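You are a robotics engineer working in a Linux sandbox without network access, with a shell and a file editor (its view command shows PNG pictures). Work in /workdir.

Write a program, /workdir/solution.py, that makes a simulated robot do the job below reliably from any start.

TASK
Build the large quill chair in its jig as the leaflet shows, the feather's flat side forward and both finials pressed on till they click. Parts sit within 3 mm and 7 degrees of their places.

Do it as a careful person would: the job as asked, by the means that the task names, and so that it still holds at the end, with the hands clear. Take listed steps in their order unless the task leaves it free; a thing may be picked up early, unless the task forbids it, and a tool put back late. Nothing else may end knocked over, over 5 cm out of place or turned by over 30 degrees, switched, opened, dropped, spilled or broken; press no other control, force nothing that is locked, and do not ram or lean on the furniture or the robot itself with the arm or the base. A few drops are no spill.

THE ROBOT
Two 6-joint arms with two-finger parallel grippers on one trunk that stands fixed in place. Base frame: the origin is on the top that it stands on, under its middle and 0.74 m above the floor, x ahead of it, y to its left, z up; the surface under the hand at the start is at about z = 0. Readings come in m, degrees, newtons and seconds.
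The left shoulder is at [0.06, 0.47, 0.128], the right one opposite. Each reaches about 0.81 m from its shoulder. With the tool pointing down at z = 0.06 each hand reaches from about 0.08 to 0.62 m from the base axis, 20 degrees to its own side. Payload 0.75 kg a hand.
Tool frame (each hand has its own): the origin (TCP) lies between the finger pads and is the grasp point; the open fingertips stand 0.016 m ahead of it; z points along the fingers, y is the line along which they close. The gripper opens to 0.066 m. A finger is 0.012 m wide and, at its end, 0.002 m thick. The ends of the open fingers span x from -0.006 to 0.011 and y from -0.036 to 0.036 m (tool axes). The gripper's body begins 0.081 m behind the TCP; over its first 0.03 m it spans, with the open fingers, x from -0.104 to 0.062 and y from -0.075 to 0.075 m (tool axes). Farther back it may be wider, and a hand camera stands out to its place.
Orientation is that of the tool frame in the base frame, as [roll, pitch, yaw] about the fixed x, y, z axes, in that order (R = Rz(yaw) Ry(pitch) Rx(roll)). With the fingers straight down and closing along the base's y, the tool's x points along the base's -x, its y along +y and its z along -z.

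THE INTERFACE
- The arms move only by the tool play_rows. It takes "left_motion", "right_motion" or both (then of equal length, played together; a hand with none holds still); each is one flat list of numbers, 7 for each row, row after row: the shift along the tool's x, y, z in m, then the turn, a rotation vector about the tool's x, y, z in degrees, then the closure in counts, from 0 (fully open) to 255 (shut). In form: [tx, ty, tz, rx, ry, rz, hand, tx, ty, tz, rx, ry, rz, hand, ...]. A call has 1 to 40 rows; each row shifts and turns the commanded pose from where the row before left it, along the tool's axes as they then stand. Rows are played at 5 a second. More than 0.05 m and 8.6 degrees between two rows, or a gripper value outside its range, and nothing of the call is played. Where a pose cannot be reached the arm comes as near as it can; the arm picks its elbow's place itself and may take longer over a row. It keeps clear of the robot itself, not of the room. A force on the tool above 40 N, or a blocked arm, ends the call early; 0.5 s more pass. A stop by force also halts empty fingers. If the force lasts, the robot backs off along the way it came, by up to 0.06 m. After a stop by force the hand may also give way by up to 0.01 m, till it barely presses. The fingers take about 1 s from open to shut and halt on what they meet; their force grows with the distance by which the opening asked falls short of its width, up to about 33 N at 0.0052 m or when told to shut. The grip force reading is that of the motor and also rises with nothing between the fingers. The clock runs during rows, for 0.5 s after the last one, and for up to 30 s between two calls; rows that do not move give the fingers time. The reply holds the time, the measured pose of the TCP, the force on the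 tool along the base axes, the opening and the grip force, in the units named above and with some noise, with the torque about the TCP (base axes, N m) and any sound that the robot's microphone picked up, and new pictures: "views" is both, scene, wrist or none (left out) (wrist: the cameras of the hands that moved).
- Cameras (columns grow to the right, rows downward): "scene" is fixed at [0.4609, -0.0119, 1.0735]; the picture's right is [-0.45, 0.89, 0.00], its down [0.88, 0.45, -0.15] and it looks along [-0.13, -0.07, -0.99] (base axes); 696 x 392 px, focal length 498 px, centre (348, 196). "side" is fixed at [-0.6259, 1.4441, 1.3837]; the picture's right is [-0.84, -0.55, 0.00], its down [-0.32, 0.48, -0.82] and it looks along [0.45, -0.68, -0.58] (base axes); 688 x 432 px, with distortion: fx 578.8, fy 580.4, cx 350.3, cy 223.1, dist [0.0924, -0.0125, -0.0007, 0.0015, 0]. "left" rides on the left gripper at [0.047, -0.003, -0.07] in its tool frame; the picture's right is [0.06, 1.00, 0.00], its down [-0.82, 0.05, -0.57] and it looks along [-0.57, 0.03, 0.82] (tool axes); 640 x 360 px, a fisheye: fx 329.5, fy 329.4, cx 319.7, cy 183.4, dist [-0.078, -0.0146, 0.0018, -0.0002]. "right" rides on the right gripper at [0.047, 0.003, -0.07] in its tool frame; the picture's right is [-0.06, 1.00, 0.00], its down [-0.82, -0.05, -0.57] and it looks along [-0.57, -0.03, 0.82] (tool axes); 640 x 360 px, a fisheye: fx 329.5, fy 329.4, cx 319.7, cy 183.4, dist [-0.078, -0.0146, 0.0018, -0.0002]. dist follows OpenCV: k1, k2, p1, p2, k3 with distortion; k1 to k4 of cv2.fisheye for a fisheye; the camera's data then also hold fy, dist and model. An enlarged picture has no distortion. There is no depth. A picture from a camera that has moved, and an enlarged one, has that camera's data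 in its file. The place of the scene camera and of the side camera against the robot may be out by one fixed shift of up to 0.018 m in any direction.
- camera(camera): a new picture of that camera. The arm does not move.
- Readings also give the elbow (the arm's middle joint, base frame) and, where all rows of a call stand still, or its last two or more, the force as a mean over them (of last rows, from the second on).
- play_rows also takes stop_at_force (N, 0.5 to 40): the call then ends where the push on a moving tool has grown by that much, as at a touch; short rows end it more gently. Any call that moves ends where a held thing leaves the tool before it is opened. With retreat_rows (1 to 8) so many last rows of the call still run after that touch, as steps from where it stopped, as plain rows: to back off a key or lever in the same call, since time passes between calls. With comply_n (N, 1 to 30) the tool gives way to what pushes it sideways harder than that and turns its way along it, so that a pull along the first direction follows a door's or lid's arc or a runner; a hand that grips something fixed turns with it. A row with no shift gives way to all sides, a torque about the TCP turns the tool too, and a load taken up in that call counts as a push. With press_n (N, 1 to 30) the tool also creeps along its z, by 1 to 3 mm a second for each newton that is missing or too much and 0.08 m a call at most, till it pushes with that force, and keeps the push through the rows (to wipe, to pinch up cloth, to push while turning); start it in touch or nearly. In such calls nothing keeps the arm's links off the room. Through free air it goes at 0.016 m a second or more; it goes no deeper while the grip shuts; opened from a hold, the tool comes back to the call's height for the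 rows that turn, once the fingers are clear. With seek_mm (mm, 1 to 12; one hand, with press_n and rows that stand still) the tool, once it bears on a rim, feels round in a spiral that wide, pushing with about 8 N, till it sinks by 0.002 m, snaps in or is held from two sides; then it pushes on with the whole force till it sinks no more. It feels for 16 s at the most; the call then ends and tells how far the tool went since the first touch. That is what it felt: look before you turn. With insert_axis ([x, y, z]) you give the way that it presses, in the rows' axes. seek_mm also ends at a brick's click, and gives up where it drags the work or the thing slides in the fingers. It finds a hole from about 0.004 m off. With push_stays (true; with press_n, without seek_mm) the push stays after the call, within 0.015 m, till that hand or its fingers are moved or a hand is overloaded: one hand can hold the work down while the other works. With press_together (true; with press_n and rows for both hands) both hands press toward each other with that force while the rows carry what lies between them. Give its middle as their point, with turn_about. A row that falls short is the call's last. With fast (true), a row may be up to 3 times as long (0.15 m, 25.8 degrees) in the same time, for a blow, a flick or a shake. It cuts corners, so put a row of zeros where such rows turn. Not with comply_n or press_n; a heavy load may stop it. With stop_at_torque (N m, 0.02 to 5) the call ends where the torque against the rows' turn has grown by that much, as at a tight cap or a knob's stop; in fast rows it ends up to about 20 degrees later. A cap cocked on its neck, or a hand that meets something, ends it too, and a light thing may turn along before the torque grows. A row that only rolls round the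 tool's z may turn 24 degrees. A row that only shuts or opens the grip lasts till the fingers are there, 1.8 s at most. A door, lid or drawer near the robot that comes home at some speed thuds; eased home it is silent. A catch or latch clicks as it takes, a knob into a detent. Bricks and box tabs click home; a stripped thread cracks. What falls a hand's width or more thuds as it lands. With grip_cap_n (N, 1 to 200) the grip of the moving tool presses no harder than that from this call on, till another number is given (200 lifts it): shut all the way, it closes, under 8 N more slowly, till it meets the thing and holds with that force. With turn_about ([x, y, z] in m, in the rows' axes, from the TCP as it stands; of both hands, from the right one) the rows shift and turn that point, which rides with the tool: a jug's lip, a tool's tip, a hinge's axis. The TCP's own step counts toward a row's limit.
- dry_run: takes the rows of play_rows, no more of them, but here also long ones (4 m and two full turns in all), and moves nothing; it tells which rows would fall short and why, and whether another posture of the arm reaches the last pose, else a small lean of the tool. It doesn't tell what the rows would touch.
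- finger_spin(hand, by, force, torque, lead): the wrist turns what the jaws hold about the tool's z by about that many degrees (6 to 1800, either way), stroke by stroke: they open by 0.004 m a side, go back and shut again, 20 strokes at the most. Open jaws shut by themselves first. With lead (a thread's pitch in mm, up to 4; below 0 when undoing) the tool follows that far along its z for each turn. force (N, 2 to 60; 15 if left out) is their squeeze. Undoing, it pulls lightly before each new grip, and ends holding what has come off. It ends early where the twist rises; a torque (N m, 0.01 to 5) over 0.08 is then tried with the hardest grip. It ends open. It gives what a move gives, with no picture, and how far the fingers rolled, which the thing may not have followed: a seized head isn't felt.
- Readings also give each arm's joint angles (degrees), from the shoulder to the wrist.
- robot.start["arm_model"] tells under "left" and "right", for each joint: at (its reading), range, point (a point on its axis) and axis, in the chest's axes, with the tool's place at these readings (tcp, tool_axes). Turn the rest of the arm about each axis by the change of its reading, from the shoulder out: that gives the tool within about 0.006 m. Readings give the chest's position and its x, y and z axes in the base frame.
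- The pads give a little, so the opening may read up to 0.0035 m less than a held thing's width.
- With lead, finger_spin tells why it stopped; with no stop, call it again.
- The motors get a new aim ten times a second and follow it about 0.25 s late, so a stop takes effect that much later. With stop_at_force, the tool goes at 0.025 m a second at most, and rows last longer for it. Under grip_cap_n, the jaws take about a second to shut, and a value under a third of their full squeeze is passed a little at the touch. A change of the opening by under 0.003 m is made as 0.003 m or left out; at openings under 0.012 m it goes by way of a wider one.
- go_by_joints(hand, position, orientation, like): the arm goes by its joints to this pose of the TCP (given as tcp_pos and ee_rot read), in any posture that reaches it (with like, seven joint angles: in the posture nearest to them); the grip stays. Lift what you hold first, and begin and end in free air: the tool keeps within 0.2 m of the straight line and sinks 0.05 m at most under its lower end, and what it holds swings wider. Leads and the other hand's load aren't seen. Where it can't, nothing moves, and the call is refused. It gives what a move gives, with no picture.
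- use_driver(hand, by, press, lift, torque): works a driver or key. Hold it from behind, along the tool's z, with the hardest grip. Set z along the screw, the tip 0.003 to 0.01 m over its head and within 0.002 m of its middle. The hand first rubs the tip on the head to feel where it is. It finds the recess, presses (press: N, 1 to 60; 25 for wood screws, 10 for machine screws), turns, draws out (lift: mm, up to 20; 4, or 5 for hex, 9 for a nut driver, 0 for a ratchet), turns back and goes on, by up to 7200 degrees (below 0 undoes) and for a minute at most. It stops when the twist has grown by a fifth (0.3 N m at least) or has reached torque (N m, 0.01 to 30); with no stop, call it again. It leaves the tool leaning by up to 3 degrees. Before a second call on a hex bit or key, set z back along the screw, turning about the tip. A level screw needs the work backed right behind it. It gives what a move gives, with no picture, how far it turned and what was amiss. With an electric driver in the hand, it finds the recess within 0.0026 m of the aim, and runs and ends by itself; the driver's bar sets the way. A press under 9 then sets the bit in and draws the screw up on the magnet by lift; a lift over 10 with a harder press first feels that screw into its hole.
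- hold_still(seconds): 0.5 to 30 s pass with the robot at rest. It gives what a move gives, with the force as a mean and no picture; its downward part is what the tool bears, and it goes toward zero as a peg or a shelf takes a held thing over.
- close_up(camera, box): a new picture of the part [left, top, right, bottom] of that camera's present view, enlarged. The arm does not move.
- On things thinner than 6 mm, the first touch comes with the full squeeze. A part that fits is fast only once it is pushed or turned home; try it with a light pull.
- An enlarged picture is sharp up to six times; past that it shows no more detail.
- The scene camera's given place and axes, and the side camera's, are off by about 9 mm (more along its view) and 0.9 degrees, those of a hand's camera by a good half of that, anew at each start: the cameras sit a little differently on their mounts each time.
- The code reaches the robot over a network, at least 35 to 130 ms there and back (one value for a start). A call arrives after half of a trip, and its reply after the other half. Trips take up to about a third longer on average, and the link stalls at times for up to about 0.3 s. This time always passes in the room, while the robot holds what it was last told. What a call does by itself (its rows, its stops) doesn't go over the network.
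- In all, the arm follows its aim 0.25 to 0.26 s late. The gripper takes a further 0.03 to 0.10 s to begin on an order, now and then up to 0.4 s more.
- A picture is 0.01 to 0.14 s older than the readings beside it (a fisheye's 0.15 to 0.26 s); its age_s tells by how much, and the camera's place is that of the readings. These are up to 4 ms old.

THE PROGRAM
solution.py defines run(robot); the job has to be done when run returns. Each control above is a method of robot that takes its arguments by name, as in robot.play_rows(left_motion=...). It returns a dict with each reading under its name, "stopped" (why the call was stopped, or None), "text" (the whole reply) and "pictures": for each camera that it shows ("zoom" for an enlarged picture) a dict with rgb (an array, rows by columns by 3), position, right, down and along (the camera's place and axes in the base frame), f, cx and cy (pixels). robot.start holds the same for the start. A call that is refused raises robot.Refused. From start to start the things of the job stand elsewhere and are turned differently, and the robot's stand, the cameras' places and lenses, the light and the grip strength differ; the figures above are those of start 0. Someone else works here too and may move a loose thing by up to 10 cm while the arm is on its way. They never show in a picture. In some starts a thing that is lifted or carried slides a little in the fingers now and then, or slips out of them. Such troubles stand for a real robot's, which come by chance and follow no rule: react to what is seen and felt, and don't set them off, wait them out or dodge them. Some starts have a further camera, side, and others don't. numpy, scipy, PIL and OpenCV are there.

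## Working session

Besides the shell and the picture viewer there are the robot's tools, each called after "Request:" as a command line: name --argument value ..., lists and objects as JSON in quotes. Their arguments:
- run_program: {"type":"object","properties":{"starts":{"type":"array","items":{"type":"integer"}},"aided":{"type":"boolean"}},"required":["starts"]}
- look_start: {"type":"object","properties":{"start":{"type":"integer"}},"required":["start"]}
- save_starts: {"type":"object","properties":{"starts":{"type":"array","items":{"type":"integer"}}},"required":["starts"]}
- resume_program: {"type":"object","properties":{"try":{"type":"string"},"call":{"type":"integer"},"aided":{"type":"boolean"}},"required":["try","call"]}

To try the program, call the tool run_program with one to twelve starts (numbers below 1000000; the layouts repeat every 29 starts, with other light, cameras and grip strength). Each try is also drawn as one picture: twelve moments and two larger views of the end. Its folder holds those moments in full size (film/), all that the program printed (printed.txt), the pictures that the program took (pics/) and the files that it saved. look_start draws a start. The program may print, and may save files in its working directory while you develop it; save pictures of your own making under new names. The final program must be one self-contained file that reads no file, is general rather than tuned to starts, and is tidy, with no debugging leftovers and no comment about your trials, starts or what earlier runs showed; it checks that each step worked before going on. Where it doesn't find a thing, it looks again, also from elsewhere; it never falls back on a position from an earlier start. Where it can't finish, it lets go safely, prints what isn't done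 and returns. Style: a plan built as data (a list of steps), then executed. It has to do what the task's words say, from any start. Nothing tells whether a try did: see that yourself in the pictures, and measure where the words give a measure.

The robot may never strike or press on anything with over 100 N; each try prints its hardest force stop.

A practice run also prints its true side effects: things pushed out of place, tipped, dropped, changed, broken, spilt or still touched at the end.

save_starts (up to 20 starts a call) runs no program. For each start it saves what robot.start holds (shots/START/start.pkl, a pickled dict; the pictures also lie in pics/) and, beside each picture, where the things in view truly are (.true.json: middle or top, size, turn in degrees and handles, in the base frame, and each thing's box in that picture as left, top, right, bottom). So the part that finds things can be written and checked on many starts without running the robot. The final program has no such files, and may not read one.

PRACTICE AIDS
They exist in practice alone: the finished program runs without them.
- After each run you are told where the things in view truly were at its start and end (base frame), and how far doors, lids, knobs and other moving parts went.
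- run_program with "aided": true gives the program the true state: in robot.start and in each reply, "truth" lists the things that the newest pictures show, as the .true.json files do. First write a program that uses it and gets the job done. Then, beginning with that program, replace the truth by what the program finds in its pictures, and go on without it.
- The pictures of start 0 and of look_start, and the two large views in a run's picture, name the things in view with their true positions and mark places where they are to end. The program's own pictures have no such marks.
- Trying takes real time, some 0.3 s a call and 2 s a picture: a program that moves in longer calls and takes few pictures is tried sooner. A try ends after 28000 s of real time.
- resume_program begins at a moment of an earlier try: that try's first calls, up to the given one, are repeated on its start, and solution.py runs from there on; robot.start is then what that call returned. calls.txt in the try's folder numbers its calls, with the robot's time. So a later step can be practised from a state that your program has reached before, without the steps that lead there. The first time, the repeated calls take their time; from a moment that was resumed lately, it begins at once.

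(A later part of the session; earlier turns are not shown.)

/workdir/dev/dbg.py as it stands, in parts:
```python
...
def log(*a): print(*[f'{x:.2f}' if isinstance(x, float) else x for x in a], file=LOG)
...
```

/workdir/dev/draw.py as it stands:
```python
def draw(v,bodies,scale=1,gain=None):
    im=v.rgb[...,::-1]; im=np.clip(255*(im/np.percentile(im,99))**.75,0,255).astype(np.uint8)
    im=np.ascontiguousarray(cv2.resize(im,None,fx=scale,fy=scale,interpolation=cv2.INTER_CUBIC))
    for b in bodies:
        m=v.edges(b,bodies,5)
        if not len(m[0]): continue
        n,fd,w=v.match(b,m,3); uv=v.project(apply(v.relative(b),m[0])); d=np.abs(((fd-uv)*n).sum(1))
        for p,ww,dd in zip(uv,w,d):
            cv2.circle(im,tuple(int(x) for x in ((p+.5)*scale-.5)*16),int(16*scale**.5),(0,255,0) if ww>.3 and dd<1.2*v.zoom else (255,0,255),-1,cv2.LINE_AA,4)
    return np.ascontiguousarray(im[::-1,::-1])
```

Request:
run_program --starts '[0,2,4,1,7,18]'

```text
start 0: the program ran to its end; ended at 769 s after 363 calls; force stops 0; side effects: none; picture: runs/037_start0/film.png
truly, at the start (base frame, m): swan quill leg middle [0.455, 0.22, 0.054], turned -90.0 degrees; swan quill leg middle [0.455, 0.172, 0.054], turned -90.0 degrees; swan quill leg middle [0.455, 0.124, 0.054], turned -90.0 degrees; swan quill leg middle [0.455, 0.076, 0.054], turned -90.0 degrees; quill stretcher frame middle [0.35, 0.085, 0.023], turned -90.0 degrees; maple seat frame middle [0.339, 0.265, 0.022], turned -117.0 degrees; long quill post middle [0.465, -0.236, 0.08], turned -90.0 degrees; long quill post middle [0.465, -0.348, 0.08], turned -90.0 degrees; maple back rail middle [0.38, -0.25, 0.023], turned -90.0 degrees; feather splat middle [0.465, -0.289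, 0.055], turned -90.0 degrees; arched crest rail middle [0.33, -0.25, 0.028], turned -90.0 degrees; drop-in seat pad middle [0.46, -0.448, 0.019], turned 165.0 degrees; brass finial middle [0.341, -0.378, 0.017], turned -106.0 degrees; brass finial middle [0.332, -0.466, 0.017], turned 129.0 degrees; weighted chair jig middle [0.325, -0.08, 0.023], turned -90.0 degrees; chair job board middle [0.36, -0.08, 0.014], turned -90.0 degrees
truly, at the end (base frame, m): swan quill leg middle [0.352, -0.112, 0.061], turned -136.0 degrees; swan quill leg middle [0.298, -0.112, 0.061], turned -115.0 degrees; swan quill leg middle [0.352, -0.048, 0.061], turned -108.0 degrees; swan quill leg middle [0.298, -0.048, 0.061], turned -106.0 degrees; quill stretcher frame middle [0.325, -0.08, 0.057], turned -90.0 degrees; maple seat frame middle [0.33, -0.08, 0.101], turned -90.0 degrees; long quill post middle [0.367, -0.044, 0.163], turned -68.0 degrees; long quill post middle [0.367, -0.116, 0.163], turned -88.0 degrees; maple back rail middle [0.367, -0.08, 0.129], turned -90.0 degrees; feather splat middle [0.465, -0.289, 0.055], turned -90.0 degrees; arched crest rail middle [0.33, -0.25, 0.028], turned -90.0 degrees; drop-in seat pad middle [0.325, -0.08, 0.109], turned -90.0 degrees; brass finial middle [0.341, -0.378, 0.017], turned -106.0 degrees; brass finial middle [0.332, -0.466, 0.017], turned 129.0 degrees; weighted chair jig middle [0.325, -0.08, 0.023], turned -90.0 degrees; chair job board middle [0.36, -0.08, 0.014], turned -90.0 degrees
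py", line 1465, in take
    self.travel(arm, arm.reach(backed(part.pose @ hold, 35)))
    ~~~~~~~~~~~^^^^^^^^^^^^^^^^^^^^^^^^^^^^^^^^^^^^^^^^^^^^^^
  File "solution.py", line 1042, in travel
    raise Trouble(f"no clear way for the {arm.hand} arm")
<run_path>.Trouble: no clear way for the right arm

start 2: the program did not end by itself; ended at 123 s after 42 calls; force stops 0; side effects: none; picture: runs/037_start2/film.png
truly, at the start (base frame, m): swan quill leg middle [0.455, 0.32, 0.054], turned -90.0 degrees; swan quill leg middle [0.455, 0.272, 0.054], turned -90.0 degrees; swan quill leg middle [0.455, 0.224, 0.054], turned -90.0 degrees; swan quill leg middle [0.455, 0.176, 0.054], turned -90.0 degrees; quill stretcher frame middle [0.35, 0.185, 0.023], turned -90.0 degrees; maple seat frame middle [0.286, 0.362, 0.02], turned 38.0 degrees; long quill post middle [0.465, -0.136, 0.08], turned -90.0 degrees; long quill post middle [0.465, -0.248, 0.08], turned -90.0 degrees; maple back rail middle [0.38, -0.15, 0.023], turned -90.0 degrees; feather splat middle [0.465, -0.189, 0.055], turned -90.0 degrees; arched crest rail middle [0.427, 0.06, 0.02], turned -99.0 degrees; drop-in seat pad middle [0.485, -0.352, 0.019], turned -4.0 degrees; brass finial middle [0.468, -0.303, 0.017], turned -56.0 degrees; brass finial middle [0.34, -0.408, 0.007], turned -147.0 degrees; weighted chair jig middle [0.325, 0.02, 0.023], turned -90.0 degrees; chair job board middle [0.36, 0.02, 0.014], turned -90.0 degrees
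truly, at the end (base frame, m): swan quill leg middle [0.455, 0.32, 0.054], turned -90.0 degrees; swan quill leg middle [0.455, 0.272, 0.054], turned -90.0 degrees; swan quill leg middle [0.455, 0.224, 0.054], turned -90.0 degrees; swan quill leg middle [0.455, 0.176, 0.054], turned -90.0 degrees; quill stretcher frame middle [0.35, 0.185, 0.023], turned -90.0 degrees; maple seat frame middle [0.286, 0.362, 0.02], turned 38.0 degrees; long quill post middle [0.465, -0.136, 0.08], turned -90.0 degrees; long quill post middle [0.465, -0.248, 0.08], turned -90.0 degrees; maple back rail middle [0.38, -0.15, 0.023], turned -90.0 degrees; feather splat middle [0.465, -0.189, 0.055], turned -90.0 degrees; arched crest rail middle [0.427, 0.06, 0.02], turned -99.0 degrees; drop-in seat pad middle [0.485, -0.352, 0.019], turned -4.0 degrees; brass finial middle [0.468, -0.303, 0.017], turned -56.0 degrees; brass finial middle [0.34, -0.408, 0.007], turned -147.0 degrees; teal t-shirt middle [0.303, 0.545, 0.034], its own corners (two of the hem, then the upper outer ends) [[0.372, 0.545, 0.002], [0.316, 0.545, 0.001], [0.275, 0.639, 0.001], [0.362, 0.463, 0.005]], the middle of its top edge [0.212, 0.55, 0.002], 21% lying open; yellow duster middle [0.384, -0.495, 0.016], its own corners [[0.398, -0.522, 0.001], [0.309, -0.489, 0.001], [0.392, -0.546, 0.021], [0.52, -0.53, 0.001]], 28% lying open

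start 4: the program ran to its end; ended at 729 s after 355 calls; force stops 0; side effects: none; picture: runs/037_start4/film.png
truly, at the start (base frame, m): swan quill leg middle [0.455, 0.32, 0.054], turned -90.0 degrees; swan quill leg middle [0.455, 0.272, 0.054], turned -90.0 degrees; swan quill leg middle [0.455, 0.224, 0.054], turned -90.0 degrees; swan quill leg middle [0.455, 0.176, 0.054], turned -90.0 degrees; quill stretcher frame middle [0.35, 0.185, 0.023], turned -90.0 degrees; maple seat frame middle [0.259, 0.351, 0.02], turned 131.0 degrees; long quill post middle [0.465, -0.136, 0.08], turned -90.0 degrees; long quill post middle [0.465, -0.248, 0.08], turned -90.0 degrees; maple back rail middle [0.38, -0.15, 0.023], turned -90.0 degrees; feather splat middle [0.465, -0.189, 0.055], turned -90.0 degrees; arched crest rail middle [0.429, -0.077, 0.02], turned -88.0 degrees; drop-in seat pad middle [0.38, -0.284, 0.019], turned 130.0 degrees; brass finial middle [0.323, -0.22, 0.017], turned -19.0 degrees; brass finial middle [0.403, -0.219, 0.017], turned 89.0 degrees; weighted chair jig middle [0.325, 0.02, 0.023], turned -90.0 degrees; chair job board middle [0.36, 0.02, 0.014], turned -90.0 degrees
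truly, at the end (base frame, m): swan quill leg middle [0.352, -0.012, 0.061], turned -136.0 degrees; swan quill leg middle [0.297, -0.012, 0.061], turned -115.0 degrees; swan quill leg middle [0.352, 0.053, 0.061], turned -111.0 degrees; swan quill leg middle [0.297, 0.052, 0.061], turned -108.0 degrees; quill stretcher frame middle [0.325, 0.02, 0.057], turned -90.0 degrees; maple seat frame middle [0.33, 0.021, 0.101], turned -90.0 degrees; long quill post middle [0.367, 0.057, 0.163], turned -45.0 degrees; long quill post middle [0.367, -0.015, 0.163], turned -60.0 degrees; maple back rail middle [0.366, 0.02, 0.129], turned -90.0 degrees; feather splat middle [0.465, -0.189, 0.055], turned -90.0 degrees; arched crest rail middle [0.429, -0.077, 0.02], turned -88.0 degrees; drop-in seat pad middle [0.324, 0.021, 0.109], turned -180.0 degrees; brass finial middle [0.323, -0.22, 0.017], turned -19.0 degrees; brass finial middle [0.403, -0.219, 0.017], turned 89.0 degrees; weighted chair jig middle [0.325, 0.02, 0.023], turned -90.0 degrees; chair job board middle [0.36, 0.02, 0.014], turned -90.0 degrees
py", line 1465, in take
    self.travel(arm, arm.reach(backed(part.pose @ hold, 35)))
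    ~~~~~~~~~~~^^^^^^^^^^^^^^^^^^^^^^^^^^^^^^^^^^^^^^^^^^^^^^
  File "solution.py", line 1042, in travel
    raise Trouble(f"no clear way for the {arm.hand} arm")
<run_path>.Trouble: no clear way for the right arm

start 1: the program ran to its end; ended at 411 s after 191 calls; force stops 0; side effects: none; picture: runs/037_start1/film.png
truly, at the start (base frame, m): swan quill leg middle [0.455, 0.17, 0.054], turned -90.0 degrees; swan quill leg middle [0.455, 0.122, 0.054], turned -90.0 degrees; swan quill leg middle [0.455, 0.074, 0.054], turned -90.0 degrees; swan quill leg middle [0.455, 0.026, 0.054], turned -90.0 degrees; quill stretcher frame middle [0.35, 0.035, 0.023], turned -90.0 degrees; maple seat frame middle [0.28, 0.208, 0.021], turned -110.0 degrees; long quill post middle [0.465, -0.286, 0.08], turned -90.0 degrees; long quill post middle [0.465, -0.398, 0.08], turned -90.0 degrees; maple back rail middle [0.38, -0.3, 0.023], turned -90.0 degrees; feather splat middle [0.465, -0.339, 0.055], turned -90.0 degrees; arched crest rail middle [0.508, -0.279, 0.02], turned 96.0 degrees; drop-in seat pad middle [0.313, -0.437, 0.019], turned -131.0 degrees; brass finial middle [0.373, -0.528, 0.017], turned 74.0 degrees; brass finial middle [0.43, -0.447, 0.017], turned -21.0 degrees; weighted chair jig middle [0.325, -0.13, 0.023], turned -90.0 degrees; chair job board middle [0.36, -0.13, 0.014], turned -90.0 degrees
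truly, at the end (base frame, m): swan quill leg middle [0.353, -0.163, 0.062], turned -16.0 degrees; swan quill leg middle [0.299, -0.164, 0.062], turned -151.0 degrees; swan quill leg middle [0.352, -0.099, 0.062], turned -106.0 degrees; swan quill leg middle [0.298, -0.1, 0.062], turned -71.0 degrees; quill stretcher frame middle [0.325, -0.131, 0.058], turned -90.0 degrees; maple seat frame middle [0.28, 0.208, 0.021], turned -110.0 degrees; long quill post middle [0.465, -0.286, 0.08], turned -90.0 degrees; long quill post middle [0.465, -0.398, 0.08], turned -90.0 degrees; maple back rail middle [0.38, -0.3, 0.023], turned -90.0 degrees; feather splat middle [0.465, -0.339, 0.055], turned -90.0 degrees; arched crest rail middle [0.508, -0.279, 0.02], turned 96.0 degrees; drop-in seat pad middle [0.313, -0.437, 0.019], turned -131.0 degrees; brass finial middle [0.372, -0.527, 0.017], turned 134.0 degrees; brass finial middle [0.43, -0.447, 0.017], turned -21.0 degrees; teal t-shirt middle [0.304, 0.395, 0.034], its own corners (two of the hem, then the upper outer ends) [[0.373, 0.395, 0.002], [0.316, 0.395, 0.001], [0.275, 0.489, 0.001], [0.363, 0.313, 0.005]], the middle of its top edge [0.213, 0.4, 0.002], 21% lying open; yellow duster middle [0.384, -0.645, 0.016], its own corners [[0.398, -0.673, 0.001], [0.309, -0.639, 0.001], [0.391, -0.696, 0.021], [0.52, -0.68, 0.001]], 28% lying open
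^^^
  File "solution.py", line 1637, in run
    builder.build(step)
    ~~~~~~~~~~~~~^^^^^^
  File "solution.py", line 1721, in build
    return _build(b, step)
  File "solution.py", line 1597, in build
    raise Trouble(f"no way to take the {part.name}")
<run_path>.Trouble: no way to take the seat

start 7: the program ran to its end; ended at 685 s after 333 calls; force stops 0; side effects: none; picture: runs/037_start7/film.png
truly, at the start (base frame, m): swan quill leg middle [0.455, 0.32, 0.054], turned -90.0 degrees; swan quill leg middle [0.455, 0.272, 0.054], turned -90.0 degrees; swan quill leg middle [0.455, 0.224, 0.054], turned -90.0 degrees; swan quill leg middle [0.455, 0.176, 0.054], turned -90.0 degrees; quill stretcher frame middle [0.35, 0.185, 0.023], turned -90.0 degrees; maple seat frame middle [0.265, 0.347, 0.02], turned 165.0 degrees; long quill post middle [0.465, -0.136, 0.08], turned -90.0 degrees; long quill post middle [0.465, -0.248, 0.08], turned -90.0 degrees; maple back rail middle [0.38, -0.15, 0.023], turned -90.0 degrees; feather splat middle [0.465, -0.189, 0.055], turned -90.0 degrees; arched crest rail middle [0.486, -0.014, 0.02], turned -56.0 degrees; drop-in seat pad middle [0.453, -0.322, 0.019], turned -96.0 degrees; brass finial middle [0.3, -0.351, 0.017], turned 89.0 degrees; brass finial middle [0.549, -0.249, 0.007], turned 0.0 degrees; weighted chair jig middle [0.325, 0.02, 0.023], turned -90.0 degrees; chair job board middle [0.36, 0.02, 0.014], turned -90.0 degrees
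truly, at the end (base frame, m): swan quill leg middle [0.352, -0.012, 0.061], turned -135.0 degrees; swan quill leg middle [0.298, -0.012, 0.061], turned -117.0 degrees; swan quill leg middle [0.352, 0.052, 0.061], turned -117.0 degrees; swan quill leg middle [0.298, 0.052, 0.061], turned -118.0 degrees; quill stretcher frame middle [0.325, 0.02, 0.057], turned -90.0 degrees; maple seat frame middle [0.33, 0.02, 0.101], turned -90.0 degrees; long quill post middle [0.367, 0.056, 0.163], turned -47.0 degrees; long quill post middle [0.367, -0.016, 0.163], turned -61.0 degrees; maple back rail middle [0.367, 0.02, 0.129], turned -90.0 degrees; feather splat middle [0.465, -0.189, 0.055], turned -90.0 degrees; arched crest rail middle [0.486, -0.014, 0.02], turned -56.0 degrees; drop-in seat pad middle [0.325, 0.02, 0.109], turned 90.0 degrees; brass finial middle [0.3, -0.351, 0.017], turned 89.0 degrees; brass finial middle [0.549, -0.249, 0.007], turned 0.0 degrees; weighted chair jig middle [0.325, 0.02, 0.023], turned -90.0 degrees; chair job board middle [0.36, 0.02, 0.014], turned -90.0 degrees
py", line 1465, in take
    self.travel(arm, arm.reach(backed(part.pose @ hold, 35)))
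    ~~~~~~~~~~~^^^^^^^^^^^^^^^^^^^^^^^^^^^^^^^^^^^^^^^^^^^^^^
  File "solution.py", line 1042, in travel
    raise Trouble(f"no clear way for the {arm.hand} arm")
<run_path>.Trouble: no clear way for the right arm

start 18: the program ran to its end; ended at 732 s after 369 calls; force stops 0; side effects: qc rail is still touched; picture: runs/037_start18/film.png
truly, at the start (base frame, m): swan quill leg middle [0.455, 0.32, 0.054], turned -90.0 degrees; swan quill leg middle [0.455, 0.272, 0.054], turned -90.0 degrees; swan quill leg middle [0.455, 0.224, 0.054], turned -90.0 degrees; swan quill leg middle [0.455, 0.176, 0.054], turned -90.0 degrees; quill stretcher frame middle [0.35, 0.185, 0.023], turned -90.0 degrees; maple seat frame middle [0.53, 0.359, 0.014], turned -100.0 degrees; long quill post middle [0.465, -0.136, 0.08], turned -90.0 degrees; long quill post middle [0.465, -0.248, 0.08], turned -90.0 degrees; maple back rail middle [0.38, -0.15, 0.023], turned -90.0 degrees; feather splat middle [0.465, -0.189, 0.055], turned -90.0 degrees; arched crest rail middle [0.448, -0.027, 0.02], turned 75.0 degrees; drop-in seat pad middle [0.288, -0.265, 0.019], turned -54.0 degrees; brass finial middle [0.428, -0.261, 0.017], turned -41.0 degrees; brass finial middle [0.471, -0.334, 0.017], turned -39.0 degrees; weighted chair jig middle [0.325, 0.02, 0.023], turned -90.0 degrees; chair job board middle [0.36, 0.02, 0.014], turned -90.0 degrees
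truly, at the end (base frame, m): swan quill leg middle [0.352, -0.012, 0.061], turned -136.0 degrees; swan quill leg middle [0.298, -0.012, 0.061], turned -113.0 degrees; swan quill leg middle [0.352, 0.052, 0.061], turned -115.0 degrees; swan quill leg middle [0.298, 0.052, 0.061], turned -116.0 degrees; quill stretcher frame middle [0.325, 0.02, 0.057], turned -90.0 degrees; maple seat frame middle [0.33, 0.02, 0.101], turned -89.0 degrees; long quill post middle [0.367, 0.059, 0.164], turned -71.0 degrees; long quill post middle [0.378, -0.015, 0.164], turned -79.0 degrees; maple back rail middle [0.37, 0.016, 0.209], turned -91.0 degrees; feather splat middle [0.465, -0.189, 0.055], turned -90.0 degrees; arched crest rail middle [0.448, -0.027, 0.02], turned 75.0 degrees; drop-in seat pad middle [0.326, 0.02, 0.109], turned 1.0 degrees; brass finial middle [0.428, -0.261, 0.017], turned -41.0 degrees; brass finial middle [0.472, -0.334, 0.017], turned -39.0 degrees; weighted chair jig middle [0.325, 0.02, 0.023], turned -90.0 degrees; chair job board middle [0.36, 0.02, 0.014], turned -90.0 degrees
x(4, int(norm((goal - start)[:3, 3]) / pace)))]
                              ~~~~~~~~~~~^^^^^^^^^^^^^^^^^^^^^^^^^^^^^^^^^^^^^^^^^^^^^^^^^^^^^^^^^^^^^^
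  File "solution.py", line 406, in joints
    raise Trouble(f"the {self.hand} arm does not reach")
<run_path>.Trouble: the right arm does not reach
```

```bash
cd /workdir/dev; cat > sum.sh <<'E'
for r in ../runs/$1*; do echo "$(basename $r): $(grep '^==' $r/log.txt | awk '{printf "%s:%s ",$2,$(NF-2)}') $(grep 'end call' $r/log.txt)"; grep -nE "trouble|^[A-Za-z<>_.]*(Error|Trouble)|!!|FAIL|choose none" $r/log.txt | cut -c1-150 | head -${2:-8}; done
E
bash sum.sh 037
```

```text
037_start0: 0:83 1:175 2:225 3:275 4:322 5:403 6:474 7:535 8:586 9:635 10:764  end call 363 t 768.60 cpu 138.11
308:<run_path>.Trouble: no clear way for the right arm
037_start1: 0:80 1:165 2:218 3:267 4:324 5:401  end call 191 t 410.50 cpu 95.67
134: choose none
146:<run_path>.Trouble: no way to take the seat
037_start18: 0:77 1:166 2:214 3:260 4:309 5:373 6:433 7:508 8:554 9:604  end call 369 t 731.70 cpu 143.44
327:<run_path>.Trouble: the right arm does not reach
037_start2: 0:89  
037_start4: 0:84 1:171 2:225 3:289 4:347 5:428 6:486 7:544 8:599 9:646 10:725  end call 355 t 728.90 cpu 138.90
302:<run_path>.Trouble: no clear way for the right arm
037_start7: 0:82 1:166 2:218 3:269 4:318 5:383 6:442 7:505 8:558 9:609 10:680  end call 333 t 684.60 cpu 143.75
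279:<run_path>.Trouble: no clear way for the right arm
```

```bash
cd /workdir/dev; wc -l p*.py dbg.py draw.py devlib.py; cat p1_geom.py p2_arm.py
```

```text
  215 p1_geom.py
  268 p2_arm.py
  287 p3_see.py
  144 p4_parts.py
  393 p5_bench.py
  304 p6_job.py
   26 p7_plan.py
   86 dbg.py
   10 draw.py
   24 devlib.py
 1757 total
import collections
import functools
import itertools

import cv2
import numpy as np
from scipy.spatial.transform import Rotation

DEG = np.pi / 180
X, Y, Z = np.eye(3)
RANDOM = np.random.default_rng(0)


# ---------------------------------------------------------------- poses (millimetres, radians)

def rot(axis, angle):
    x, y, z = axis
    k = np.array([[0, -z, y], [z, 0, -x], [-y, x, 0]])
    return np.eye(3) + np.sin(angle) * k + (1 - np.cos(angle)) * k @ k


def pose(p=(0, 0, 0), r=np.eye(3)):
    t = np.eye(4)
    t[:3, :3], t[:3, 3] = r, p
    return t


def flat(x, y, z, yaw=0.0):
    return pose((x, y, z), rot(Z, yaw))


def inv(t):
    return pose(-t[:3, :3].T @ t[:3, 3], t[:3, :3].T)


def apply(t, points):
    return np.asarray(points, float) @ t[:3, :3].T + t[:3, 3]


def turn_of(r):
    return Rotation.from_matrix(r).as_rotvec()


def from_twist(v):
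    return pose(v[:3], Rotation.from_rotvec(v[3:]).as_matrix())


def to_twist(t):
    return np.r_[t[:3, 3], turn_of(t[:3, :3])]


def carry(t):
    """The matrix that turns a small move, given in the frame that t places, into one in the outer frame."""
    r = t[:3, :3]
    return np.block([[r, np.cross(t[:3, 3], r.T).T], [np.zeros((3, 3)), r]])


def camera_of(picture):
    u, _, vt = np.linalg.svd(np.array([picture[k] for k in ("right", "down", "along")], float).T)
    return pose(1000 * np.array(picture["position"]), u @ vt)


def unit(v):
    v = np.asarray(v, float)
    return v / np.maximum(np.linalg.norm(v, axis=-1, keepdims=True), 1e-9)


def norm(v):
    return float(np.linalg.norm(v))


def yaw_of(t):
    return np.arctan2(t[1, 0], t[0, 0])


def lean_of(t):
    return np.arccos(np.clip(t[2, 2], -1, 1))


def wrap(angle, period=2 * np.pi):
    return (angle + period / 2) % period - period / 2


def spread(shift, turn):
    """A diagonal covariance of a pose from deviations in mm and degrees."""
    return np.diag(np.r_[np.ones(3) * shift, np.ones(3) * turn * DEG] ** 2)


# ---------------------------------------------------------------- shapes

class Shape:
    """The edges by which a thing is seen and the solids by which it hides or blocks others."""

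    SKIN = 0.25

    def __init__(self, step=0.6):
        self.step = step
        self.samples = np.zeros((0, 13))
        self.boxes, self.rods, self.balls = [], [], []

    def _add(self, points, tangents, ridge=0, mouth=(0, 0, 0, 0, 0, 0)):
        extra = np.tile(np.r_[ridge, mouth], (len(points), 1))
        self.samples = np.vstack([self.samples, np.hstack([points, tangents, extra])])

    def line(self, a, b, ridge=0):
        a, b = np.array(a, float), np.array(b, float)
        n = max(2, int(norm(b - a) / self.step + 0.37))
        s = (np.arange(n)[:, None] + 0.5) / n
        self._add(a + s * (b - a), np.tile((b - a) / n, (n, 1)), ridge)

    def circle(self, centre, radius, **more):
        n = int(2 * np.pi * radius / self.step + 0.37)
        a = np.arange(n) * 2 * np.pi / n
        out = np.c_[np.cos(a), np.sin(a), 0 * a]
        self._add(np.array(centre) + radius * out, np.cross(Z, out) * 2 * np.pi * radius / n, **more)

    def hole(self, x, y, z, rim, bore, side=1):
        """A countersunk hole in a face at height z that looks up (side 1) or down (side -1)."""
        self.circle((x, y, z), rim)
        self.circle((x, y, z - side * (rim - bore)), bore, mouth=(x, y, z, rim, side, 0))

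    def frame(self, lo, hi):
        ends = np.array([lo, hi], float)
        for k in range(3):
            for i in (0, 1):
                for j in (0, 1):
                    a = np.zeros(3)
                    a[(k + 1) % 3], a[(k + 2) % 3] = ends[i, (k + 1) % 3], ends[j, (k + 2) % 3]
                    self.line(a + np.eye(3)[k] * lo[k], a + np.eye(3)[k] * hi[k])

    def box(self, lo, hi, edges=True):
        self.boxes.append(np.array([lo, hi], float))
        if edges:
            self.frame(lo, hi)

    def rod(self, a, b, radius, edges=True):
        self.rods.append((np.array(a, float), np.array(b, float), radius, edges))

    def drum(self, z0, z1, radius, rims=(0, 1), at=(0, 0)):
        self.rod((*at, z0), (*at, z1), radius)
        for k in rims:
            self.circle((*at, (z0, z1)[k]), radius)

    def outline(self, eye):
        """Edge points, their spacing vectors, line widths, and where their sight lines begin."""
        s = self.samples
        p, start, ok = s[:, :3], s[:, :3].copy(), np.ones(len(s), bool)
        sunk = s[:, 10] > 0
        if sunk.any():
            m, ray = s[sunk], eye - p[sunk]
            k = (m[:, 9] - m[:, 2]) / (ray[:, 2] + 1e-9)
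            start[sunk] = m[:, :3] + ray * k[:, None]
            ok[sunk] = (k > 0) & (np.linalg.norm(start[sunk] - m[:, 7:10], axis=1) < m[:, 10] - 0.2)
        parts = [(p, s[:, 3:6])]
        for a, b, radius, edges in self.rods:
            if edges:
                axis = unit(b - a)
                to = eye - a - axis * ((eye - a) @ axis)
                c = min(radius / max(norm(to), 1e-6), 1.0)
                n = max(2, int(norm(b - a) / self.step + 0.37))
                along = a + (np.arange(n)[:, None] + 0.5) / n * (b - a)
                for side in (1, -1):
                    out = unit(to) * c + side * np.sqrt(1 - c * c) * np.cross(axis, unit(to))
                    parts.append((along + radius * out, np.tile((b - a) / n, (n, 1))))
        for centre, radius in self.balls:
            to = unit(eye - centre)
            c = min(radius / norm(eye - centre), 1.0)
            u = unit(np.cross(to, (0.3, 0.5, 0.81)))
            a = np.arange(72)[:, None] * 5 * DEG
            out = np.cos(a) * u + np.sin(a) * np.cross(to, u)
            parts.append((centre + radius * (to * c + np.sqrt(1 - c * c) * out),
                          np.cross(to, out) * radius * 5 * DEG))
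        p, t = np.vstack([q[0] for q in parts]), np.vstack([q[1] for q in parts])
        more = len(p) - len(s)
        return (p, t, np.r_[s[:, 6], np.zeros(more)], np.vstack([start, p[len(s):]]),
                np.r_[ok, np.ones(more, bool)])

    def hides(self, points, eye, skin=SKIN):
        """Which of the sight lines from the points to the eye pass through a solid."""
        d = eye - points
        hit = np.zeros(len(points), bool)
        for lo, hi in self.boxes:
            t0, t1 = (lo + skin - points) / (d + 1e-12), (hi - skin - points) / (d + 1e-12)
            hit |= np.maximum(np.minimum(t0, t1).max(1), 0) < np.minimum(np.maximum(t0, t1).min(1), 1)
        for a, b, radius, _ in self.rods:
            axis = unit(b - a)
            h, dh = (points - a) @ axis, d @ axis + 1e-12
            o, e = points - a - h[:, None] * axis, d - dh[:, None] * axis
            ee, oe = (e * e).sum(1) + 1e-12, (o * e).sum(1)
            root = np.sqrt(np.maximum(oe * oe - ee * ((o * o).sum(1) - (radius - skin) ** 2), 0))
            t0, t1 = (skin - h) / dh, (norm(b - a) - skin - h) / dh
            hit |= (np.maximum(np.maximum((-oe - root) / ee, np.minimum(t0, t1)), 0)
                    < np.minimum(np.minimum((-oe + root) / ee, np.maximum(t0, t1)), 1))
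        for centre, radius in self.balls:
            k = np.clip(((centre - points) * d).sum(1) / (d * d).sum(1), 0, 1)
            hit |= np.linalg.norm(points + k[:, None] * d - centre, axis=1) < radius - skin
        return hit

    def gap(self, points):
        """The distance of each point from the nearest solid, negative inside."""
        best = np.full(len(points), 1e3)
        for lo, hi in self.boxes:
            q = np.abs(points - (lo + hi) / 2) - (hi - lo) / 2
            best = np.minimum(best, np.linalg.norm(np.maximum(q, 0), axis=1) + np.minimum(q.max(1), 0))
        for a, b, radius, _ in self.rods:
            axis = unit(b - a)
            o = points - (a + b) / 2
            h = o @ axis
            q = np.c_[np.linalg.norm(o - h[:, None] * axis, axis=1) - radius, np.abs(h) - norm(b - a) / 2]
            best = np.minimum(best, np.linalg.norm(np.maximum(q, 0), axis=1) + np.minimum(q.max(1), 0))
        for centre, radius in self.balls:
            best = np.minimum(best, np.linalg.norm(points - centre, axis=1) - radius)
        return best


# ---------------------------------------------------------------- the arms

class Trouble(Exception):
    """A step did not come off; it may be tried again."""


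class Arm:
    """One arm: its chain, the errors of that chain as pictures reveal them, and its moves."""

    UPPER, FORE, HAND = np.array([59.55, 0, 300]), 300.0, 199.7
    FLANGE = np.array([[0, 0, 1.0], [0, 1, 0], [-1, 0, 0]])
    LOW, HIGH = np.array([[-170, -95, 24, -150, 12, -171], [170, 66, 174, 150, 122, 171]]) * DEG
    # Deviations of the errors: stand (6), joint zeros (6), sag per N m (6), camera mount (6).
    DOUBT = np.r_[25, 25, 5, 0.015, 0.015, 0.06, [0.04] * 6, 1e-6, 0.003, 0.003, 0.01, 0.01, 1e-6,
                  1, 1, 1, 0.008, 0.008, 0.008]
    MISFIT = spread(0.4, 0.08)
    # Per joint: its stiffness in N m per radian, how far it wiggles beyond its friction, and in which phase.
    STIFFNESS = np.array([43, 265, 240, 20, 110, 10.0])
    WIGGLE, PHASE = np.array([0.12, 0.1, 0.1, 0.17, 0.2, 0.15]) * DEG, np.array([0, 1, 3, 0, 1, 2]) * np.pi / 2

    def __init__(self, robot, hand):
        self.robot, self.hand = robot, hand
        start = robot.start
        self.shoulder = 1000 * (np.array(start["chest position"]) + start["arm_model"][hand]["point"][1])
        self.lens = start["pictures"][hand]
        self.side = np.sign(self.shoulder[1])
        self.stand, self.errors, self.sights = np.eye(4), np.zeros(24), []
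        self.error_cov, self.last_sight = np.diag(self.DOUBT ** 2), None
        self.closure, self.held, self.order, self.white = 0, None, None, None
        self.slack, self.creeps, self.heard = np.zeros(6), 0, ""
        self.lag, self.lag_cov = np.zeros((6, 2)), np.tile(np.diag([0.15, 0.08]) ** 2, (6, 1, 1))
        self.take(start)
        self.mount = inv(self.read) @ camera_of(self.lens)
        self.eye = self.mount

    def take(self, reply):
        turn = Rotation.from_euler("xyz", reply[self.hand + "_ee_rot"], degrees=True).as_matrix()
        self.read = pose(1000 * np.array(reply[self.hand + "_tcp_pos"]), turn)
        self.q = self.solve(self.read)
        self.width = 1000 * reply[self.hand + "_width"]
        self.reply = reply
        self.heard += " click" * ("click" in reply["text"].lower())

    def chain(self, q):
        """The tool's pose, the joints' axes and a point on each, in the robot's base frame."""
        waist = rot(Z, q[0])
        elbow = self.shoulder + waist @ rot(Y, q[1]) @ self.UPPER
        fore = waist @ rot(Y, q[1] + q[2] - np.pi / 2)
        wrist = elbow + fore[:, 0] * self.FORE
        rolled = fore @ rot(X, q[3])
        end = rolled @ rot(Y, q[4]) @ rot(X, q[5])
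        axes = np.array([Z, waist[:, 1], waist[:, 1], fore[:, 0], rolled[:, 1], end[:, 0]])
        pivots = np.array([self.shoulder, self.shoulder, elbow, wrist, wrist, wrist])
        return pose(wrist + end[:, 0] * self.HAND, end @ self.FLANGE), axes, pivots

    def solve(self, tool):
        """The joint angles for a tool pose in the base frame; the arm is stretched if it is too far."""
        w = tool[:3, 3] - tool[:3, 2] * self.HAND - self.shoulder
        far, upper = norm(w), norm(self.UPPER)
        rise, waist = np.arctan2(w[2], np.hypot(w[0], w[1])), np.arctan2(w[1], w[0])
        a, b = (np.arccos(np.clip((u * u + far * far - v * v) / (2 * u * far), -1, 1))
                for u, v in ((upper, self.FORE), (self.FORE, upper)))
        lift = np.arctan2(self.UPPER[2], self.UPPER[0]) - rise - a
        m = (rot(Z, waist) @ rot(Y, b - rise)).T @ tool[:3, :3] @ self.FLANGE.T
        return np.array([waist, lift, b - rise - lift + np.pi / 2, np.arctan2(m[1, 0], -m[2, 0]),
                         np.arccos(np.clip(m[0, 0], -1, 1)), np.arctan2(m[0, 1], m[0, 2])])

    def load(self, q):
        """The torque of the arm's weight on each joint, in N m."""
        tool, axes, p = self.chain(q)
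        torque = np.zeros(6)
        for mass, centre, n in ((0.8, 0.3 * p[1] + 0.7 * p[2], 2), (0.75, 0.45 * p[2] + 0.55 * p[3], 3),
                                (0.85, p[3] + 90 * tool[:3, 2], 6)):
            arm = centre - p[:n]
            torque[:n] += 0.00981 * mass * (axes[:n, 1] * arm[:, 0] - axes[:n, 0] * arm[:, 1])
        return torque

    # ------------------------------------------------------------ where the hand truly is

    def predict(self, q, slopes=False):
        """The camera's pose in the mat's frame by the fitted errors, and how it changes with them."""
        e, load = self.errors, self.load(q)
        tool, axes, pivots = self.chain(q + e[6:12] + e[12:18] * load)
        camera = tool @ self.eye @ from_twist(e[18:])
        place = self.stand @ from_twist(e[:6]) @ camera
        if not slopes:
            return place
        r = camera[:3, :3]
        joints = np.vstack([(np.cross(axes, camera[:3, 3] - pivots) @ r).T, (axes @ r).T])
        return place, np.hstack([carry(inv(camera)), joints, joints * load, np.eye(6)])

    def learn(self, q, place, info, pull):
        """Refit the errors with one more sight: a camera pose, its information and its gradient."""
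        soften = np.linalg.inv(np.eye(6) + info @ self.MISFIT)
        self.sights.append((q, place, soften @ info, soften @ pull))
        for turn in range(4 if len(self.sights) < 8 else 1):
            h, g = np.diag(self.DOUBT ** -2.0), -self.errors / self.DOUBT ** 2
            for at, seen, weight, bias in self.sights[-70:] + self.sights[:-70][:12]:
                guess, j = self.predict(at, True)
                miss = to_twist(inv(guess) @ seen)
                trust = 1.0 if seen is place and not turn else 1 / (1 + miss @ weight @ miss / 30)
                h += trust * j.T @ weight @ j
                g += trust * j.T @ (weight @ miss + bias)
            self.errors = self.errors + np.linalg.solve(h, g)
        self.error_cov = np.linalg.inv(h)

    def camera(self, q=None):
        """The camera's pose; near the latest sight it includes what the fitted errors leave over."""
        q = self.q if q is None else q
        place = self.predict(q)
        if self.last_sight is not None:
            at, rest = self.last_sight
            place = place @ from_twist(rest * np.exp(-np.sum((q - at) ** 2) / 0.25))
        return place

    def tool(self, q=None):
        return self.camera(q) @ inv(self.eye)

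    def reach(self, tool, rounds=3):
        """The joint readings at which the tool truly has this pose in the mat's frame."""
        aim = inv(self.stand) @ tool
        for _ in range(rounds):
            q = self.solve(aim)
            aim = self.chain(q)[0] @ inv(self.tool(q)) @ tool
        return self.solve(aim)

    def reaches(self, *tools):
        return all(self.allows(self.reach(tool)) for tool in tools)

    def allows(self, q, margin=0.0):
        return (q > self.LOW - margin).all() and (q < self.HIGH + margin).all()

    # ------------------------------------------------------------ moving

    def lead(self, q, heading):
        """How far the order has to lie beyond q against weight, and against friction for joints on the move."""
        load = self.load(q)
        weight = np.array([0, -0.25 - 0.093 * load[1], -0.16 * load[2], 0, -0.1, 0])
        friction = np.array([0.15, 0.55 + 0.043 * load[1], 0.13 * load[2], 0.15, 0.23, 0.18])
        return (weight + self.lag[:, 0] + heading * np.abs(friction + self.lag[:, 1])) * DEG

    def note_lag(self, q, heading, travelled):
        """Correct the leads by how far from q the joints that moved came to rest."""
        for j in np.flatnonzero(heading):
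            far, h = min(1.0, travelled[j] / (10 * DEG)), np.array([1, heading[j]])
            cov = self.lag_cov[j] + np.diag([0.02 ** 2 + far * 0.06 ** 2, far * 0.02 ** 2])
            gain = cov @ h / (h @ cov @ h + 0.17 ** 2)
            self.lag[j] += gain * np.clip((q[j] - self.q[j]) / DEG, -0.7, 0.7)
            self.lag_cov[j] = cov - np.outer(gain, h @ cov)

    def jump(self, q):
        """Go by the robot's own planning, which also leaves the ordered pose known."""
        tool = self.chain(q)[0]
        self.take(self.robot.go_by_joints(
            hand=self.hand, position=(tool[:3, 3] / 1000).tolist(),
            orientation=Rotation.from_matrix(tool[:3, :3]).as_euler("xyz", degrees=True).tolist()))
        self.order = q

    def play(self, orders, **options):
        """Play one row for each set of ordered joint angles."""
        for i in range(0, len(orders), 40):
            tools = [self.chain(q)[0] for q in [self.order] + orders[i:i + 40]]
            steps = [to_twist(inv(a) @ b) for a, b in zip(tools, tools[1:])]
            rows = [float(v) for s in steps for v in (*s[:3] / 1000, *s[3:] / DEG, self.closure)]
            self.take(self.robot.play_rows(**{self.hand + "_motion": rows}, **options))
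            self.order = orders[i:i + 40][-1]
            if self.reply["stopped"]:
                self.order = self.q + self.lead(self.q, 0)
                raise Trouble(f"the {self.hand} arm stopped: {self.reply['stopped']}")

    def follow(self, path, pace=30.0, free=True):
        """Bring the joint readings along a path, by at most pace mm a row. In free air the leads are learnt."""
        orders, at, heading = [self.order], self.q, np.zeros(6)
        for q in path:
            moves = np.abs(q - at) > 0.025 * DEG
            heading, at = np.where(moves, np.sign(q - at), heading), np.where(moves, q, at)
            orders.append(np.where(heading, q + self.lead(q, heading), self.order))
        travelled = np.abs(at - self.q)
        self.play(self.timed(orders, pace) + [orders[-1]] * 2 + [at + self.lead(at, 0)])
        if free:
            self.note_lag(path[-1], heading, travelled)
        if travelled.max() > 8 * DEG:
            self.slack, self.creeps = np.zeros(6), 0

    def joints(self, start, goal, count):
        """Joint readings for so many steps along the straight line between two poses in the mat's frame."""
        shift, turn = (goal - start)[:3, 3], turn_of(goal[:3, :3] @ start[:3, :3].T)
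        path = [self.reach(pose(start[:3, 3] + k * shift, Rotation.from_rotvec(k * turn).as_matrix() @ start[:3, :3]))
                for k in np.arange(1, count + 1) / count]
        if not all(self.allows(q, 3 * DEG) for q in path):
            raise Trouble(f"the {self.hand} arm does not reach")
        return path

    def glide(self, *goals, pace=20.0, free=True):
        """Move the tool along straight lines through poses in the mat's frame."""
        legs = zip((self.tool(),) + goals, goals)
        self.follow([q for a, b in legs for q in self.joints(a, b, 2 + int(norm((b - a)[:3, 3]) / 6))], pace, free)

    def wiggle(self, orders):
        """Play orders with a wiggle that dies away at the end; it frees the joints of their friction."""
        size, orders = self.lead(self.q, 1) - self.lead(self.q, 0) + self.WIGGLE, orders + orders[-1:] * 6
        self.play([order + size * np.sin(k * np.pi / 2 + self.PHASE) * min(1, (len(orders) + 6 - k) / 12)
                   for k, order in enumerate(orders)] + orders[-1:])

    def line(self, goal, pace):
        """Orders for a short straight move from where the tool is."""
        start, lead = self.tool(), self.lead(self.q, 0) + self.slack
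        return [q + lead for q in self.joints(start, goal, max(4, int(norm((goal - start)[:3, 3]) / pace)))]

    def creep(self, goal, pace=3.0, free=True):
        """Make a fine move. In free air, what the joints fall short by is made up for from then on."""
        self.wiggle(self.line(goal, pace))
        if free:
            self.creeps += 1
            self.slack += np.clip(self.reach(goal) - self.q, -DEG, DEG) * max(0.4, 1 / (self.creeps + 0.3))

    def settle(self, goal, point, aside, above):
        """Bring a point (tool's frame) to where it is at the goal, within so much aside and above or below."""
        for more in (1, 1, 1.15, 1.3):
            miss = apply(self.tool(), point) - apply(goal, point)
            if norm(miss[:2]) < aside * more and abs(miss[2]) < above * more:
                break
            self.creep(goal)

    def press(self, goal, point, force, keep=1.0, pace=1.5):
        """Go to the goal and push the point (tool's frame) straight down with a force, of which a share is
        kept up. The joints are ordered on by what that force bends them, so it does not slant."""
        tool, axes, pivots = self.chain(self.reach(goal))
        levers = np.cross(axes, apply(tool, point) - pivots)[:, 2] / 1000
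        bend = -levers / self.STIFFNESS
        bend *= max(force, min(1.8 * force, 0.0014 * force / -(bend @ levers)))
        orders = self.line(goal, pace)
        shares = np.r_[np.linspace(0, 1, 8 + int(force / 3))[1:], [1, 1, 1, (1 + keep) / 2, keep] if keep < 1 else []]
        self.wiggle(orders + [orders[-1] + share * bend for share in shares])

    def timed(self, orders, pace):
        """Rows along a line of orders that start and end gently."""
        fine = np.vstack([np.linspace(a, b, 2 + int(np.abs(b - a).max() / (3 * DEG)))[1:]
                          for a, b in zip(orders, orders[1:])])
        fine = np.vstack([orders[0], fine])
        tools = [self.chain(q)[0] for q in fine]
        steps = np.array([to_twist(inv(a) @ b) for a, b in zip(tools, tools[1:])])
        cost = np.maximum.reduce([np.linalg.norm(steps[:, :3], axis=1) / pace,
                                  np.linalg.norm(steps[:, 3:], axis=1) / (min(7.5, 0.4 * pace) * DEG),
                                  np.abs(np.diff(fine, axis=0)).max(1) / (10 * DEG)])
        done = np.r_[0, np.cumsum(cost + 1e-9)]
        n = int(done[-1]) + (3 if done[-1] > 2 else 1)
        speed = np.minimum(1, 0.34 * np.minimum(np.arange(n) + 1, n - np.arange(n)))
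        speed = speed if n > 4 else np.ones(n)
        marks = np.cumsum(speed) / speed.sum() * done[-1]
        return [np.array([np.interp(m, done, fine[:, j]) for j in range(6)]) for m in marks]

    def grip(self, opening, **options):
        self.closure = int(np.clip(255 * (1 - opening / 66), 0, 255))
        self.play([self.order] * 3, **options)

    def picture(self, point=None, size=360):
        """An undistorted picture of a square of the hand camera's view, round a point in the camera's frame."""
        lens, middle = self.lens, np.array([320.0, 180.0])
        if point is not None:
            angle = np.arctan2(np.hypot(*point[:2]), point[2])
            angle *= 1 + np.polyval(np.r_[lens["dist"][::-1], 0], angle ** 2)
            middle = np.array([lens["cx"], lens["cy"]]) + lens["f"] * angle * unit(point[:2])
        corner = np.clip(middle - size / 2, 0, np.array(lens["rgb"].shape[1::-1]) - size).astype(int)
        box = [int(v) for v in (*corner, *(corner + size))]
        return self.robot.close_up(camera=self.hand, box=box)["pictures"]["zoom"]
```

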